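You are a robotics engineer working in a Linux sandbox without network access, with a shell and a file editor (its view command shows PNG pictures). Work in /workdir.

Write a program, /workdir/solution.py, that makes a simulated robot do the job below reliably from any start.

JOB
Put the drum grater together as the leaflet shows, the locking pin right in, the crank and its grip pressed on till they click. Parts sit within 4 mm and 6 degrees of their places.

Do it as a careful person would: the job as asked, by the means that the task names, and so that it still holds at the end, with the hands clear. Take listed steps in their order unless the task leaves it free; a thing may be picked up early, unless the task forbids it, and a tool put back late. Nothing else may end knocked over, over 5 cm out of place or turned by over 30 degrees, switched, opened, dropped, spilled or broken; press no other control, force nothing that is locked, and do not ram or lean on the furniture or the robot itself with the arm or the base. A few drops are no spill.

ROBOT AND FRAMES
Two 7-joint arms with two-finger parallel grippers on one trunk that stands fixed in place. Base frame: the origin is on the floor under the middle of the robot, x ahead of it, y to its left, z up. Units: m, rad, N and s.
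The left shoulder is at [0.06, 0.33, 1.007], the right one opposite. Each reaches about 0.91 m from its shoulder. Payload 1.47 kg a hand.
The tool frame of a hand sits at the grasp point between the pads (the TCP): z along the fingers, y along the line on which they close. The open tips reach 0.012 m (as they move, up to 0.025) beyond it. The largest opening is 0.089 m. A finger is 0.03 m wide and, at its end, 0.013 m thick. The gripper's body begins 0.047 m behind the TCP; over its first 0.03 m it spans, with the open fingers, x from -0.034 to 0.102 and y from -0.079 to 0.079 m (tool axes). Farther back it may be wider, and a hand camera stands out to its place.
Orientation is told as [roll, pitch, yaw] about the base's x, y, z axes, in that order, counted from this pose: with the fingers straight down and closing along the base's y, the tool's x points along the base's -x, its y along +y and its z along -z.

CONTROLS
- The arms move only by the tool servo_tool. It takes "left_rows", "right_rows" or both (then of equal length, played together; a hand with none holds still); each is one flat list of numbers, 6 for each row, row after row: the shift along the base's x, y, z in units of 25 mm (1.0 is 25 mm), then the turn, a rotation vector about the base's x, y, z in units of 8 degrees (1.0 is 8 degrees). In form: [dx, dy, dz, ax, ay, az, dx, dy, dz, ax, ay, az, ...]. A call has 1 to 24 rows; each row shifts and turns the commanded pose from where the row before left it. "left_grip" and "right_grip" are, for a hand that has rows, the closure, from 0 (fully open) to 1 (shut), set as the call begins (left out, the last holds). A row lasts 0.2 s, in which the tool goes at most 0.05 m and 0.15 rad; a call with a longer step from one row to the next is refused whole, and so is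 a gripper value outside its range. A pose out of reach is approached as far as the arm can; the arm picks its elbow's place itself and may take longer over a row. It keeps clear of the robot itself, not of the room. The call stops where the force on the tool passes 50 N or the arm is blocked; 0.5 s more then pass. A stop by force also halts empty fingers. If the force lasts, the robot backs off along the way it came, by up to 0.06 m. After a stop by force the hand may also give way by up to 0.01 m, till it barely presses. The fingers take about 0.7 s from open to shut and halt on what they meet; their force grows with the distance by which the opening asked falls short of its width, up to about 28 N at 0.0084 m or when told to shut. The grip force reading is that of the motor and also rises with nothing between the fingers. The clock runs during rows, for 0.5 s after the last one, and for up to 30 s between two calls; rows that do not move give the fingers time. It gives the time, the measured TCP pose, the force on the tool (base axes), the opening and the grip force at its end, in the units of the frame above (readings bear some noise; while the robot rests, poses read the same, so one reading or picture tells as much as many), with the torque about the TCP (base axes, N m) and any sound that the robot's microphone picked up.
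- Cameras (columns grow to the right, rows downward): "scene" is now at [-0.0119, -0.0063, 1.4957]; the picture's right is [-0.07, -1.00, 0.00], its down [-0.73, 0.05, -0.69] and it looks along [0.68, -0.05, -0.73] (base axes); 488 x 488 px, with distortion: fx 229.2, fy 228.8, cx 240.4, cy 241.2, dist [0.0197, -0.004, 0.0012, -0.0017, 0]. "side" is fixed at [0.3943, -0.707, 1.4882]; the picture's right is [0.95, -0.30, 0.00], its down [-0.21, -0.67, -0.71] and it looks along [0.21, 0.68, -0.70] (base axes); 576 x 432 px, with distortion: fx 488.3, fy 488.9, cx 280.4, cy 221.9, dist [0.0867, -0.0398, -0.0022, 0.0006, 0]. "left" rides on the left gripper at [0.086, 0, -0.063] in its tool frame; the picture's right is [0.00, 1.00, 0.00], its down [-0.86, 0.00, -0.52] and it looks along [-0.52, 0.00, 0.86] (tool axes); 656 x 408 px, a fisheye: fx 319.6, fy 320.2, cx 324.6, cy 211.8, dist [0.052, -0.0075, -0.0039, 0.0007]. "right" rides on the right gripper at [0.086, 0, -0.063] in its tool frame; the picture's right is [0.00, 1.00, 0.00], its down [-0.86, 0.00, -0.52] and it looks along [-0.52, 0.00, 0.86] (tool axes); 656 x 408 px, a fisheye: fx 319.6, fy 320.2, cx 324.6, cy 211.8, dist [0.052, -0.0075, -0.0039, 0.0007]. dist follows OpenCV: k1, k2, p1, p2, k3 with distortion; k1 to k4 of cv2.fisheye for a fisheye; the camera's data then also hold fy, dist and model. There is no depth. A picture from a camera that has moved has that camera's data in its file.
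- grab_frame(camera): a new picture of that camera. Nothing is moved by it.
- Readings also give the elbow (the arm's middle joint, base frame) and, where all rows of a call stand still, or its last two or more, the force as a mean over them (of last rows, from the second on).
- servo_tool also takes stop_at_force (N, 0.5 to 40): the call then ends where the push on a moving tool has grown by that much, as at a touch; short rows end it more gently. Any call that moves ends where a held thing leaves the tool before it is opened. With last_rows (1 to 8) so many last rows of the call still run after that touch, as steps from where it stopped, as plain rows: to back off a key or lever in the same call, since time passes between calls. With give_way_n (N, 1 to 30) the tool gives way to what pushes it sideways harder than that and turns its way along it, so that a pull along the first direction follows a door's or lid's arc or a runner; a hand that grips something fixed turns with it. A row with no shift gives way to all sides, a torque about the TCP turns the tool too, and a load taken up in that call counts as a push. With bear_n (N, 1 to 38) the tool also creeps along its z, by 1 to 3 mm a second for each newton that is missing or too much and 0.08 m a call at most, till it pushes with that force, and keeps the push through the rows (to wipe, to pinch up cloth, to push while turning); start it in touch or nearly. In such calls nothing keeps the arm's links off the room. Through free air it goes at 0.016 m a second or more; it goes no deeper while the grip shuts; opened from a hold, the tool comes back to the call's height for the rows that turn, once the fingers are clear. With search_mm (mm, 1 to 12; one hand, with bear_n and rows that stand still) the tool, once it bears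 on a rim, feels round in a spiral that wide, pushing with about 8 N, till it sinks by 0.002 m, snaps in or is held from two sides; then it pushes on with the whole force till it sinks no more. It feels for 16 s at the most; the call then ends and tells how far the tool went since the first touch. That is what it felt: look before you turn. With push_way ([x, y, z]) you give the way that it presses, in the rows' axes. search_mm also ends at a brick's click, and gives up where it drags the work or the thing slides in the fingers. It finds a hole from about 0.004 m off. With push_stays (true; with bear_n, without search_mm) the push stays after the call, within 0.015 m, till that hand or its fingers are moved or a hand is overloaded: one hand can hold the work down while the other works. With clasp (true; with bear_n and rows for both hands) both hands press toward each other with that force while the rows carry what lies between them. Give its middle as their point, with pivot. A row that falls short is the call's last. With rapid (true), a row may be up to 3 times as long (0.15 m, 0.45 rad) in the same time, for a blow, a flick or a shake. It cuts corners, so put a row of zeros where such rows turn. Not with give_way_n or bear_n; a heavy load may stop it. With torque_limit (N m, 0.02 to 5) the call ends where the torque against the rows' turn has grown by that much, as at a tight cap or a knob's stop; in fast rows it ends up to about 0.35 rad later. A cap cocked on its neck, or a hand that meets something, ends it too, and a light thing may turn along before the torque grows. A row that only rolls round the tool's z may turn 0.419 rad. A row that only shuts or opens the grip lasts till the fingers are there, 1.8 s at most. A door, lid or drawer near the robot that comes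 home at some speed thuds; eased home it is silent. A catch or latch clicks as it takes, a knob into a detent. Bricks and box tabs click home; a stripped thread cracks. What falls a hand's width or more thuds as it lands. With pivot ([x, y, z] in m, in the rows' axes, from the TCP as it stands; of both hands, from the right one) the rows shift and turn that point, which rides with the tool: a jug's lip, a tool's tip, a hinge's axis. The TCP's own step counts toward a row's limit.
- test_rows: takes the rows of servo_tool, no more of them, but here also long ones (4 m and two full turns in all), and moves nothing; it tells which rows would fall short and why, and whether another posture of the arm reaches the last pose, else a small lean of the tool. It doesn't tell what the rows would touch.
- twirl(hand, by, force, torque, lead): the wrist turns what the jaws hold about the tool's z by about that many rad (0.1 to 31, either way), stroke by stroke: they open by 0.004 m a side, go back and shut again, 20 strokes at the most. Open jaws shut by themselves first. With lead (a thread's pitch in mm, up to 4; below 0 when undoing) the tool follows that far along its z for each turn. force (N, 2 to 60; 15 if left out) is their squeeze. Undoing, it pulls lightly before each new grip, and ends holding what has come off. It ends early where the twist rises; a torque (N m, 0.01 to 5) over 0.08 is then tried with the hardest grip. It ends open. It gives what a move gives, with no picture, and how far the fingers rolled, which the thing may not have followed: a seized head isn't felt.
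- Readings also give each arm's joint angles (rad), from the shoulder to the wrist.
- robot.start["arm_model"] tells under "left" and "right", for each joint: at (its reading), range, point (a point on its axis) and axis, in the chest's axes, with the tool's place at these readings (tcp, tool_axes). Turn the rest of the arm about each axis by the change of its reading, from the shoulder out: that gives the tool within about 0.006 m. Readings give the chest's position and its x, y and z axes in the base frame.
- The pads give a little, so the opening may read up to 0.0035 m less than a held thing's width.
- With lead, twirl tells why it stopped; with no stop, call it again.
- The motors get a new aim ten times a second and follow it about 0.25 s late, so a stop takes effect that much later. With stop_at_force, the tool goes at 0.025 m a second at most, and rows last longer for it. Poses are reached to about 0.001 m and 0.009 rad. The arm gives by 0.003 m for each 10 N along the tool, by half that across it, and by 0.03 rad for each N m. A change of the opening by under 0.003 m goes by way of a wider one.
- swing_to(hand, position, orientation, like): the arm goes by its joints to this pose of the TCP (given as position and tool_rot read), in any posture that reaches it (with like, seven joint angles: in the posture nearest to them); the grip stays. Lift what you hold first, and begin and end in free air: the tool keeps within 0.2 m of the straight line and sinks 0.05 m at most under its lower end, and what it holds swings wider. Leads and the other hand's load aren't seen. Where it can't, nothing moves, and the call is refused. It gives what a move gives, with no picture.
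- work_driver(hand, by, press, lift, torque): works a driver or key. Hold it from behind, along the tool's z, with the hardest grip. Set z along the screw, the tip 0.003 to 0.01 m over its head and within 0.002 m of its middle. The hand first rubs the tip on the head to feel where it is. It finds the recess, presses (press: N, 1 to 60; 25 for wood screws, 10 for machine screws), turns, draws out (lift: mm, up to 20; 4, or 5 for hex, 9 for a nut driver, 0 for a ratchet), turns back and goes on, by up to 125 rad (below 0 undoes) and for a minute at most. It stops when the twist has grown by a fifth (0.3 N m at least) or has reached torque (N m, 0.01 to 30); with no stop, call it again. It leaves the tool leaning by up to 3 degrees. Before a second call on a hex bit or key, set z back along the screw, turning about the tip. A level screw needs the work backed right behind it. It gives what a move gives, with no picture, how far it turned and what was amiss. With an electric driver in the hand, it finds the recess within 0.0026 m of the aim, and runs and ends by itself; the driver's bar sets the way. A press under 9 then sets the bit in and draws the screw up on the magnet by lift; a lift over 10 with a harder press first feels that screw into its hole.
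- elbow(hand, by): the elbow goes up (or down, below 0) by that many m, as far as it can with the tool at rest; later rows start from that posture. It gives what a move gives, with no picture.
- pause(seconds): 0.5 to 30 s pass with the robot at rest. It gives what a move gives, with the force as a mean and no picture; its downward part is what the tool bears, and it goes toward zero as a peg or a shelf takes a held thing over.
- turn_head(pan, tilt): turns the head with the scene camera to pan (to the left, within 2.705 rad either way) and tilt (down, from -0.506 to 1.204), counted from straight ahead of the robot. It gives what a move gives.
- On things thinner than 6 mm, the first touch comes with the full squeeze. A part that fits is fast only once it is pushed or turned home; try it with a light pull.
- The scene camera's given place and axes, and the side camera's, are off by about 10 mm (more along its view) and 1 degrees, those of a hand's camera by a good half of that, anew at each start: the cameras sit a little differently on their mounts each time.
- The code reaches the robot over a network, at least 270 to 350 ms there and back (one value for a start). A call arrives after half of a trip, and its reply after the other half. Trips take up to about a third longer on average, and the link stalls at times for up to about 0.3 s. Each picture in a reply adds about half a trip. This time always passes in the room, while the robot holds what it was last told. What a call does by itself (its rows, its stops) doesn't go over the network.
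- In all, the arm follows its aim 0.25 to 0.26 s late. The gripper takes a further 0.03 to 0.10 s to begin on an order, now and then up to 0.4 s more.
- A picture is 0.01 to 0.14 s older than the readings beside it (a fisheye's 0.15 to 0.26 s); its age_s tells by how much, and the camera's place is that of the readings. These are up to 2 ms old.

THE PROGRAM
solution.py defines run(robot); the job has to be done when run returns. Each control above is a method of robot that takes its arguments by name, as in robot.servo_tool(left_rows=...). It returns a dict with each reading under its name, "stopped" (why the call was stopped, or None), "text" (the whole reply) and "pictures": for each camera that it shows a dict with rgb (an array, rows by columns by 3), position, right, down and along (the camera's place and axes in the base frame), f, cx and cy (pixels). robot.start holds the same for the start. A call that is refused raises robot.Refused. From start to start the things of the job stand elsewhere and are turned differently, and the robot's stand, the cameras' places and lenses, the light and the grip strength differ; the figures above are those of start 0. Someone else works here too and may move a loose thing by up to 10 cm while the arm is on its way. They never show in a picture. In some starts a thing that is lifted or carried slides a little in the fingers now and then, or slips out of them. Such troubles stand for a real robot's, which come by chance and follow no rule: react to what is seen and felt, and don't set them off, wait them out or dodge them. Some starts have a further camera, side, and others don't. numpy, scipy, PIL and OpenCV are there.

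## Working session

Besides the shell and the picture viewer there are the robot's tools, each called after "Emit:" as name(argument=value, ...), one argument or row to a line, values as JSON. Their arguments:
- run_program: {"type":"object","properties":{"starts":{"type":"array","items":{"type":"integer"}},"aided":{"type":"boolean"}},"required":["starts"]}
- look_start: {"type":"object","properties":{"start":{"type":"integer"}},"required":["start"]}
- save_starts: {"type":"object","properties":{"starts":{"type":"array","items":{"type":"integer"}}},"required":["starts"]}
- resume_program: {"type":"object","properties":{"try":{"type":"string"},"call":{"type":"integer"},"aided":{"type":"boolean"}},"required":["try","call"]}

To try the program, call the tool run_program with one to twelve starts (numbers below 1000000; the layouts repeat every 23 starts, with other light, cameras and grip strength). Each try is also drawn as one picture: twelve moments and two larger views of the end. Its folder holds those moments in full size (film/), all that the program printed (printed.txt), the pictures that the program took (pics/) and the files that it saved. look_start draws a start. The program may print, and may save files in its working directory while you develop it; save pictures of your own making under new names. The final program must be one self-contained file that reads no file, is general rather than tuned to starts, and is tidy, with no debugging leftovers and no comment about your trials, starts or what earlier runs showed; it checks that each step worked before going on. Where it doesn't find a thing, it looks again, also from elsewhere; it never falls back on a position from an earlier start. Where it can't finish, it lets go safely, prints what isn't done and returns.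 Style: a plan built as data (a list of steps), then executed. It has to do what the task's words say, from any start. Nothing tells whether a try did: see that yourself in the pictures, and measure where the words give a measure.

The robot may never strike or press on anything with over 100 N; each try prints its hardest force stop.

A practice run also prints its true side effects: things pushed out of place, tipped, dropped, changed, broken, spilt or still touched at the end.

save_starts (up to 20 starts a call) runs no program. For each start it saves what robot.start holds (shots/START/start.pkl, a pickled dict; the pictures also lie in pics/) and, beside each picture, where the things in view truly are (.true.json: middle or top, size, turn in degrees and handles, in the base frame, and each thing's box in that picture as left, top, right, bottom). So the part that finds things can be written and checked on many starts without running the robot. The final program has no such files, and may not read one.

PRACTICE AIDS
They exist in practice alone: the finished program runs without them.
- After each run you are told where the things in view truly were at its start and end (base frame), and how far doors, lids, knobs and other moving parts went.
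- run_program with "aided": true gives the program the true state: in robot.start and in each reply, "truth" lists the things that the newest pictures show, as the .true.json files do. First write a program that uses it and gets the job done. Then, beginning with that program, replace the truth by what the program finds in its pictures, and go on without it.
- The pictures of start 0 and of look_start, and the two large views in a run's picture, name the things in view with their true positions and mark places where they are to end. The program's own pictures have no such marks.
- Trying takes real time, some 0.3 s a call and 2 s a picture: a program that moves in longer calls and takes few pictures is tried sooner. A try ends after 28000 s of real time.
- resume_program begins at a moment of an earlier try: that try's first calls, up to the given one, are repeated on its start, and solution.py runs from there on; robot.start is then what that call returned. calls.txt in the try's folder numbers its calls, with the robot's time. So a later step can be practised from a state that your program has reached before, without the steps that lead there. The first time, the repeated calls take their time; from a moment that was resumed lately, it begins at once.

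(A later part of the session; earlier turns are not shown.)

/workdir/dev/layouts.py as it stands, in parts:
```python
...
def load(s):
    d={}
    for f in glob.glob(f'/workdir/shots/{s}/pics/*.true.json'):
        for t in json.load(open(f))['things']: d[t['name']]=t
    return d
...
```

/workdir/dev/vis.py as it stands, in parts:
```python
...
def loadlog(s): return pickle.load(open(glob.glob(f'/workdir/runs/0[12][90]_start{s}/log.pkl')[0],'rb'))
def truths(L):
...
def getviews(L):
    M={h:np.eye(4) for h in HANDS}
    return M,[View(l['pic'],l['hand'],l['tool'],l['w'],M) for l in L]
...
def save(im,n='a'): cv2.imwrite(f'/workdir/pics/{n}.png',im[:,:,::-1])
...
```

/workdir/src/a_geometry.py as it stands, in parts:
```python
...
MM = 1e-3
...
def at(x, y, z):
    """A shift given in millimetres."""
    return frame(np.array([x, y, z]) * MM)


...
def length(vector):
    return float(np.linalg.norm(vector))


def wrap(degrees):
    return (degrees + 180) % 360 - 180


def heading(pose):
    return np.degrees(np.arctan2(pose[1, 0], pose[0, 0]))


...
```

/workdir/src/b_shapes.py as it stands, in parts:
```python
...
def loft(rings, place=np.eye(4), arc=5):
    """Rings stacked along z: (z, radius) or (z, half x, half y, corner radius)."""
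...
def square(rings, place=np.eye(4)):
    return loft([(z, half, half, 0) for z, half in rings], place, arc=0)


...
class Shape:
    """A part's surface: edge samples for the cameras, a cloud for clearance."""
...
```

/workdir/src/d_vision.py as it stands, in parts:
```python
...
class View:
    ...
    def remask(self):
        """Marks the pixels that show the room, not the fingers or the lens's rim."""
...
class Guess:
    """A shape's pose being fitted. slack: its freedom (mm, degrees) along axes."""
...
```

View /workdir/pics/a.png

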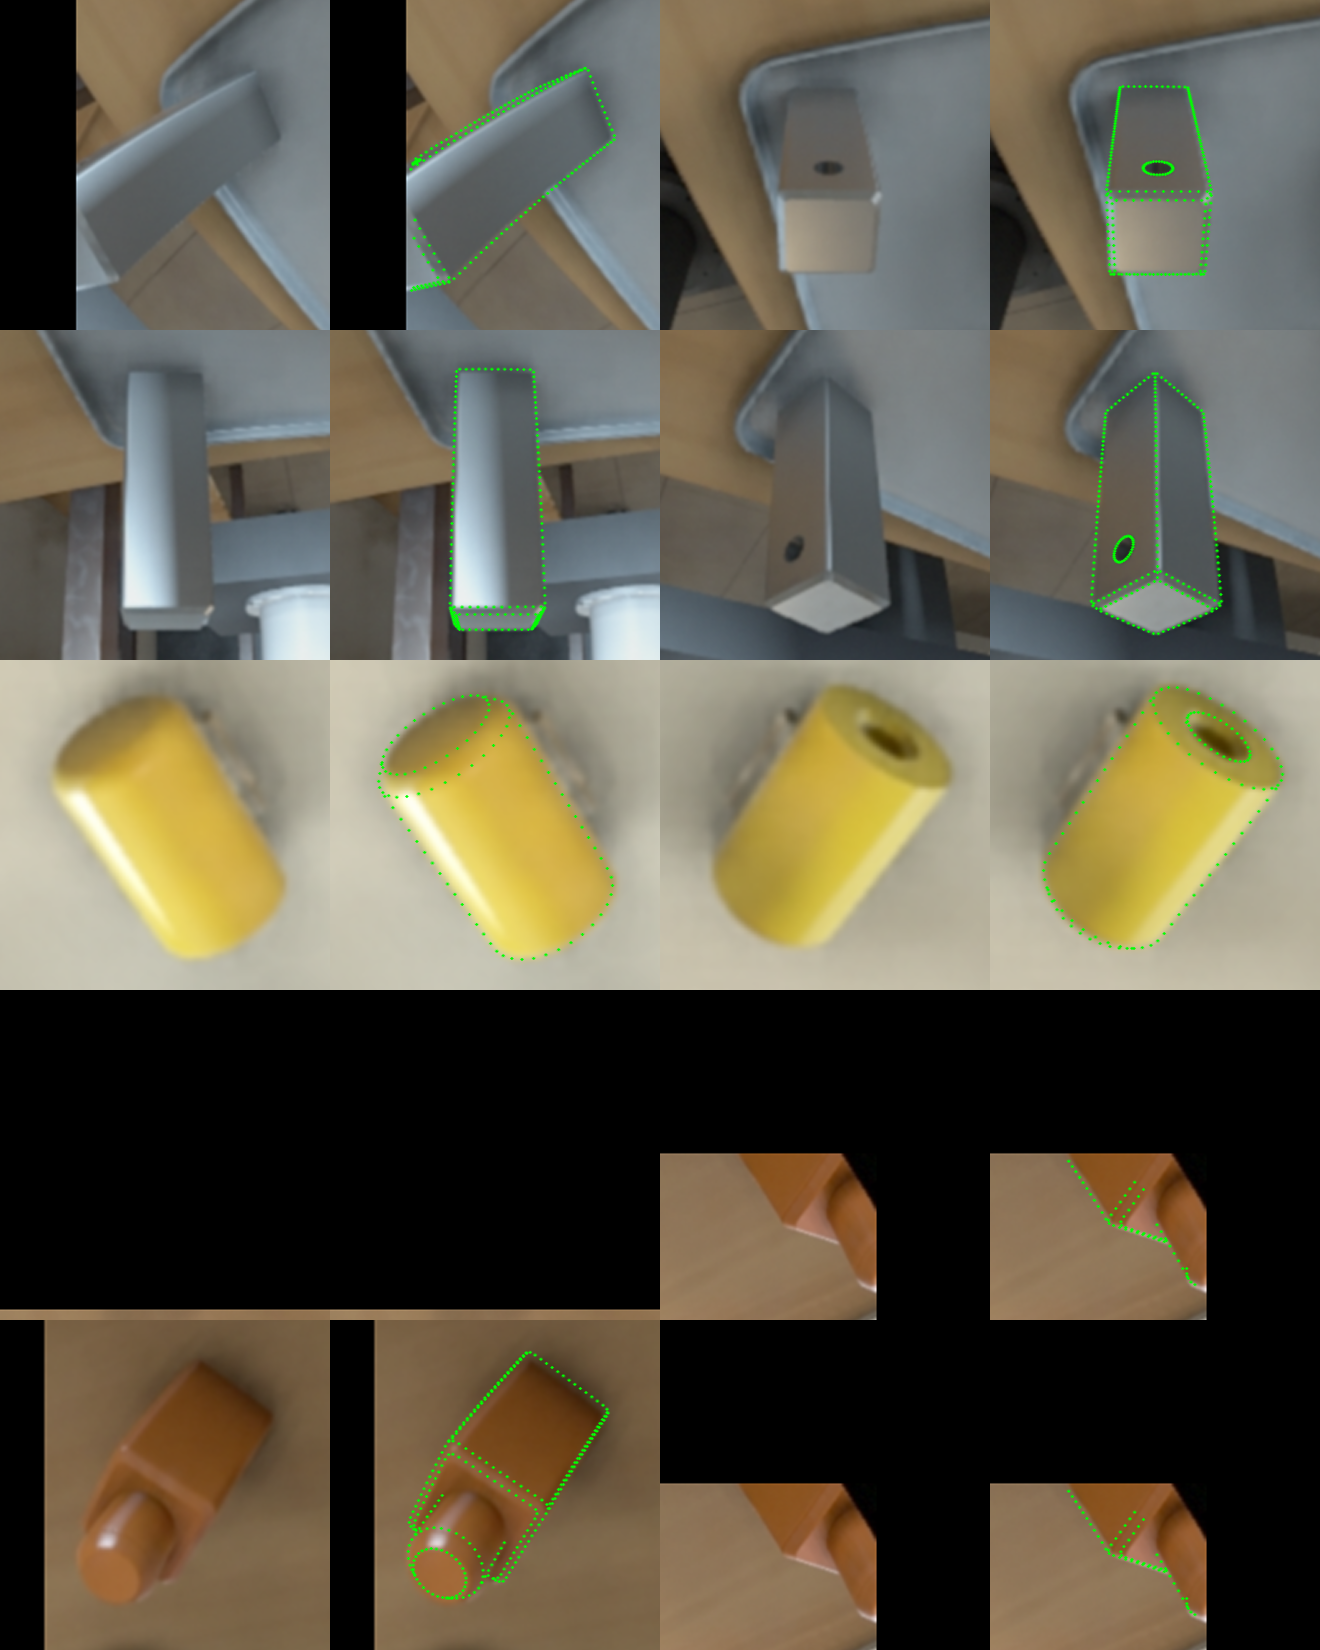

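```bash
cd /workdir/dev; cat > t12.py <<'E'
from vis import *
CAL=pickle.load(open('cal.pkl','rb'))
MK={
'pusher':(lambda p:Shape(loft([(0,0,0,0),(0,p[0],p[0],p[6]),(p[1],p[0],p[0],p[6]),(p[1],0,0,0)],arc=2),loft([(p[1],p[2]),(82-p[3],p[2]),(82,p[2]-p[4]),(82,0)])),[17.5,57,11.5,4,3.5,0,2],[.3,1,.3,1,1,0,1]),
'tray':(lambda p:Shape(loft([(0,p[0]-p[3],p[1]-p[3],p[2]-p[3]),(p[5],p[0],p[1],p[2]),(p[5],p[0]-p[4],p[1]-p[4],p[2]-p[4]),(4,p[0]-p[6],p[1]-p[6],p[2]-p[6]),(4,0,0,0)]),step=5*MM),[130,170,20,3,3,12,6],[.5,.5,2,1.5,.7,.7,1.5]),
'foot':(lambda p:Shape(loft([(0,100,65.5,24),(12,100,65.5,24),(16,97,62.5,21),(16,0,0,0)]),square([(16.1,26.4),(16.1,26.3),(44,23),(44,18),(40.6,15.6),(16,15.6)],at(24,0,0)),loft([(16,p[0],p[1],p[2]),(p[4],p[0],p[1],p[2]),(p[4],p[0]-p[3],p[1]-p[3],p[2]-p[3]),(16,p[0]-p[3]-p[5],p[1]-p[3]-p[5],p[2]-p[3]-p[5])],at(-58,0,0)),step=3.5*MM),[31.5,58,19,2.5,20,0],[.7,.7,1.5,.7,1.5,1]),
}
n=sys.argv[1]; mk,p,d=MK[n]; p=np.array(p,float); D=[]
for s in {'pusher':(26,32,34,37,40,42,45),'tray':(23,30,38),'foot':(23,26,31,37,45)}[n]:
    L=loadlog(s); M,V=getviews(L); M.update(CAL[s]); X=truths(L)
    for v in V: v.remask()
    D+=[(x,[v for v in V if length((v.eye-x[:3,3])[:2])<.3]) for k,x in X.items() if k.endswith(n)]
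def val(p,show=False):
    S=mk(p); G=[Guess(S,x,V,slack=(.5,.5,.01,.01,.01,1) if not show else (20,20,.01,.01,.01,20)) for x,V in D]
    for g in G: fit([g],(1,.7))
    if show: print([np.r_[(g.pose-x)[:2,3]*1e3,wrap(heading(g.pose)-heading(x))].round(1).tolist() for g,(x,V) in zip(G,D)])
    return np.mean([g.score for g in G])
b=val(p,True); print(b)
for it in range(4):
    for k in range(len(p)):
        if not d[k]: continue
        for sg in (1,-1):
            while True:
                q=p.copy(); q[k]+=sg*d[k]/(1+it//2)
                if q[k]<0: break
                v=val(q)
                if v>b+1e-4: p,b=q,v
                else: break
    print(n,b,p,flush=True)
val(p,True)
E
(python t12.py pusher > /tmp/a.txt; python t12.py foot >> /tmp/a.txt) & python t12.py tray > /tmp/b.txt; wait; cat /tmp/a.txt /tmp/b.txt
```

```text
[[-0.9, 0.3, -0.4], [0.2, 0.9, -0.5], [0.4, 0.1, 0.5], [0.1, 0.8, -0.8], [-0.2, 1.1, -0.6], [-0.6, -0.2, 1.2], [-1.1, -0.2, -2.2]]
0.517793635003586
pusher 0.57409698538135 [16.9 56.  12.1  5.   2.5  0.   2. ]
pusher 0.6119915412302507 [17.2 56.  11.5  5.   2.5  0.   3. ]
pusher 0.6148098594505693 [17.2 56.  11.5  4.5  2.5  0.   3.5]
pusher 0.6148098594505693 [17.2 56.  11.5  4.5  2.5  0.   3.5]
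[[-1.0, 0.4, -0.2], [0.4, 0.8, -0.9], [0.3, 0.2, 0.2], [0.1, 0.6, -1.2], [-0.2, 1.3, -1.4], [-0.7, -0.2, 0.7], [-1.1, -0.3, -1.5]]
[[0.1, 0.2, 0.2], [0.4, -0.7, 0.6], [-0.1, -1.3, -0.2], [0.0, -0.5, -0.2], [-0.1, 0.6, -0.7]]
0.5836922662402969
foot 0.5984906045793104 [30.1 57.3 17.5  2.5 21.5  1. ]
foot 0.6098615212026066 [30.8 56.6 17.5  3.2 21.5  0. ]
foot 0.6183900186249218 [31.15 56.95 17.5   3.2  22.25  0.  ]
foot 0.6199241904275283 [31.15 56.95 17.5   3.55 22.25  0.  ]
[[0.5, 0.2, 0.4], [0.2, -0.5, 0.5], [0.1, -1.1, -0.2], [0.1, -0.2, -0.4], [-0.2, 0.4, -0.6]]
[[0.1, 0.9, -0.4], [1.0, -0.5, 0.3], [1.5, -0.6, -0.3], [0.8, 1.4, -0.2], [0.6, 0.2, 0.1], [0.1, 0.1, -0.1]]
0.6089522496637593
tray 0.6613676677282956 [130.  170.   20.    3.    3.   12.    4.5]
tray 0.6686606841116945 [130.  169.5  18.    3.    3.   12.    4.5]
tray 0.6729250506658763 [130.   169.75  19.     1.5    3.35  12.     4.5 ]
tray 0.679183623918905 [130.25 169.75  19.     1.5    3.35  11.65   4.5 ]
[[0.4, 0.8, -0.5], [1.7, -0.8, 0.3], [1.4, -0.1, -0.3], [1.2, 1.3, -0.2], [1.0, -0.2, 0.1], [0.5, 0.1, -0.1]]
```

```bash
cd /workdir; cat dev/e6.py | head -8; grep -h -A3 "as much as was asked" runs/01[4-7]*/printed.txt | cut -c1-400 | head -8; cat runs/018_start0/printed.txt | cut -c1-700 | head -8; cd dev; cat > t13.py <<'E'
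from vis import *
L=pickle.load(open('/workdir/runs/006_start11/log.pkl','rb'))
import json
ims=[]
for f in ('/workdir/start0/pics/000_scene.png','/workdir/runs/014_start11/film/148_side.png','/workdir/runs/014_start11/film/10_368s.png'):
    im=cv2.imread(f)[:,:,::-1]; ims.append(cv2.resize(im,(int(im.shape[1]*600/im.shape[0]),600),interpolation=cv2.INTER_CUBIC))
save(np.hstack(ims))
E
python t13.py
```

```text
def crank(robot):
    b=X(robot); h='right'
    b.go(h,sh(b.T(h),0.003*ex),v=0.002,quiet=True); b.rest(h)
    b.grip('left',0.066); b.over('left',P4((0.45,0.3,1),Rz(180)@R0),1.0); b.rest(h)
    b.grip(h,0.017); b.go(h,sh(b.T(h),(0,0,0.06)),quiet=True); b.tell(); 
    b.last=robot.pause(seconds=3); b.tell()
    b.go(h,sh(b.T(h),0.08*ex),quiet=True); b.snap(h,'crank')
    b.save()
stopped stopped in row 6 (right hand): the force on the tool changed by as much as was asked; the commanded pose now lies on the row's line, as far along as the tool got
r err [-0.2 -0.7 20.8] 0.12 F [-0.9, 0.0, 1.3] w 0.0 t 14.4
rest  [0.3, -0.1, 0.2] [-0.02, 0.07, 0.0] 0.0
--
stopped stopped in row 6 (right hand): the force on the tool changed by as much as was asked; the commanded pose now lies on the row's line, as far along as the tool got
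[-0.85474275 -0.89278603 43.7       ] [-0.7, 0.2, -0.9]
r err [-0.8  0.3 -0.2] 0.16 F [-0.6, 0.5, -0.1] w 0.0001 t 36.0
stopped stopped in row 7 (right hand): the force on the tool changed by as much as was asked; the commanded pose now lies on the row's line, as far along as the tool got
{'stopped': None, 'text': 'every row is in reach', 'every row is in reach': '', 'truth': [{'name': 'grater foot', 'centre': [0.693, -0.039, 0.762], 'size': [0.2, 0.13, 0.044], 'yaw': 167.0, 'tilt': 0, 'foot_top_z': [0.74, 0.784]}, {'name': 'catch tub', 'centre': [0.842, 0.344, 0.769], 'size': [0.056, 0.108, 0.05], 'yaw': 4.0, 'tilt': 0, 'foot_top_z': [0.744, 0.794]}, {'name': 'grater column', 'centre': [0.527, -0.045, 0.788], 'size': [0.03, 0.03, 0.096], 'yaw': 9.0, 'tilt': 0, 'foot_top_z': [0.74, 0.836]}, {'name': 'grater housing', 'centre': [0.872, 0.075, 0.8], 'size': [0.088, 0.058, 0.12], 'yaw': 72.0, 'tilt': 0, 'foot_top_z': [0.74, 0.86]}, {'name': 'locking pin', 'centre': [0.621, 0.226
{'stopped': None, 'text': 'left hand would fall short: row 2, 3 (row 2: joint 7 at its end (1 is at the shoulder); short by 0.0 m and 0.297 rad; another posture of the arm reaches the last pose)', 'left hand would fall short': 'row 2, 3 (row 2: joint 7 at its end (1 is at the shoulder); short by 0.0 m and 0.297 rad; another posture of the arm reaches the last pose)', 'truth': [{'name': 'grater foot', 'centre': [0.693, -0.039, 0.762], 'size': [0.2, 0.13, 0.044], 'yaw': 167.0, 'tilt': 0, 'foot_top_z': [0.74, 0.784]}, {'name': 'catch tub', 'centre': [0.842, 0.344, 0.769], 'size': [0.056, 0.108, 0.05], 'yaw': 4.0, 'tilt': 0, 'foot_top_z': [0.744, 0.794]}, {'name': 'grater column', 'centre': [0.5
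{'stopped': None, 'text': 'every row is in reach', 'every row is in reach': '', 'truth': [{'name': 'grater foot', 'centre': [0.693, -0.039, 0.762], 'size': [0.2, 0.13, 0.044], 'yaw': 167.0, 'tilt': 0, 'foot_top_z': [0.74, 0.784]}, {'name': 'catch tub', 'centre': [0.842, 0.344, 0.769], 'size': [0.056, 0.108, 0.05], 'yaw': 4.0, 'tilt': 0, 'foot_top_z': [0.744, 0.794]}, {'name': 'grater column', 'centre': [0.527, -0.045, 0.788], 'size': [0.03, 0.03, 0.096], 'yaw': 9.0, 'tilt': 0, 'foot_top_z': [0.74, 0.836]}, {'name': 'grater housing', 'centre': [0.872, 0.075, 0.8], 'size': [0.088, 0.058, 0.12], 'yaw': 72.0, 'tilt': 0, 'foot_top_z': [0.74, 0.86]}, {'name': 'locking pin', 'centre': [0.621, 0.226
{'stopped': None, 'text': 'left hand would fall short: row 2 (row 2: the arm is stretched; short by 0.274 m and 0.0 rad; no clear posture reaches the last pose from here)', 'left hand would fall short': 'row 2 (row 2: the arm is stretched; short by 0.274 m and 0.0 rad; no clear posture reaches the last pose from here)', 'truth': [{'name': 'grater foot', 'centre': [0.693, -0.039, 0.762], 'size': [0.2, 0.13, 0.044], 'yaw': 167.0, 'tilt': 0, 'foot_top_z': [0.74, 0.784]}, {'name': 'catch tub', 'centre': [0.842, 0.344, 0.769], 'size': [0.056, 0.108, 0.05], 'yaw': 4.0, 'tilt': 0, 'foot_top_z': [0.744, 0.794]}, {'name': 'grater column', 'centre': [0.527, -0.045, 0.788], 'size': [0.03, 0.03, 0.096],
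{'stopped': None, 'text': 'left hand would fall short: row 1 (row 1: the arm would meet the other arm; short by 0.034 m and 0.0 rad; no clear posture reaches the last pose from here; it does with the tool turned by [-0.262, 0.0, 0.0] rad about the base axes)', 'left hand would fall short': 'row 1 (row 1: the arm would meet the other arm; short by 0.034 m and 0.0 rad; no clear posture reaches the last pose from here; it does with the tool turned by [-0.262, 0.0, 0.0] rad about the base axes)', 'truth': [{'name': 'grater foot', 'centre': [0.693, -0.039, 0.762], 'size': [0.2, 0.13, 0.044], 'yaw': 167.0, 'tilt': 0, 'foot_top_z': [0.74, 0.784]}, {'name': 'catch tub', 'centre': [0.842, 0.344, 0.76
time: 3.5
left_position: [0.4347, 0.1594, 1.0301]
left_tool_rot: [0.0, 0.0, 0.002][ WARN:0@0.952] global loadsave.cpp:275 findDecoder imread_('/workdir/runs/014_start11/film/148_side.png'): can't open/read file: check file path/integrity
Traceback (most recent call last):
  File "/workdir/dev/t13.py", line 6, in <module>
    im=cv2.imread(f)[:,:,::-1]; ims.append(cv2.resize(im,(int(im.shape[1]*600/im.shape[0]),600),interpolation=cv2.INTER_CUBIC))
       ~~~~~~~~~~~~~^^^^^^^^^^
TypeError: 'NoneType' object is not subscriptable
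```

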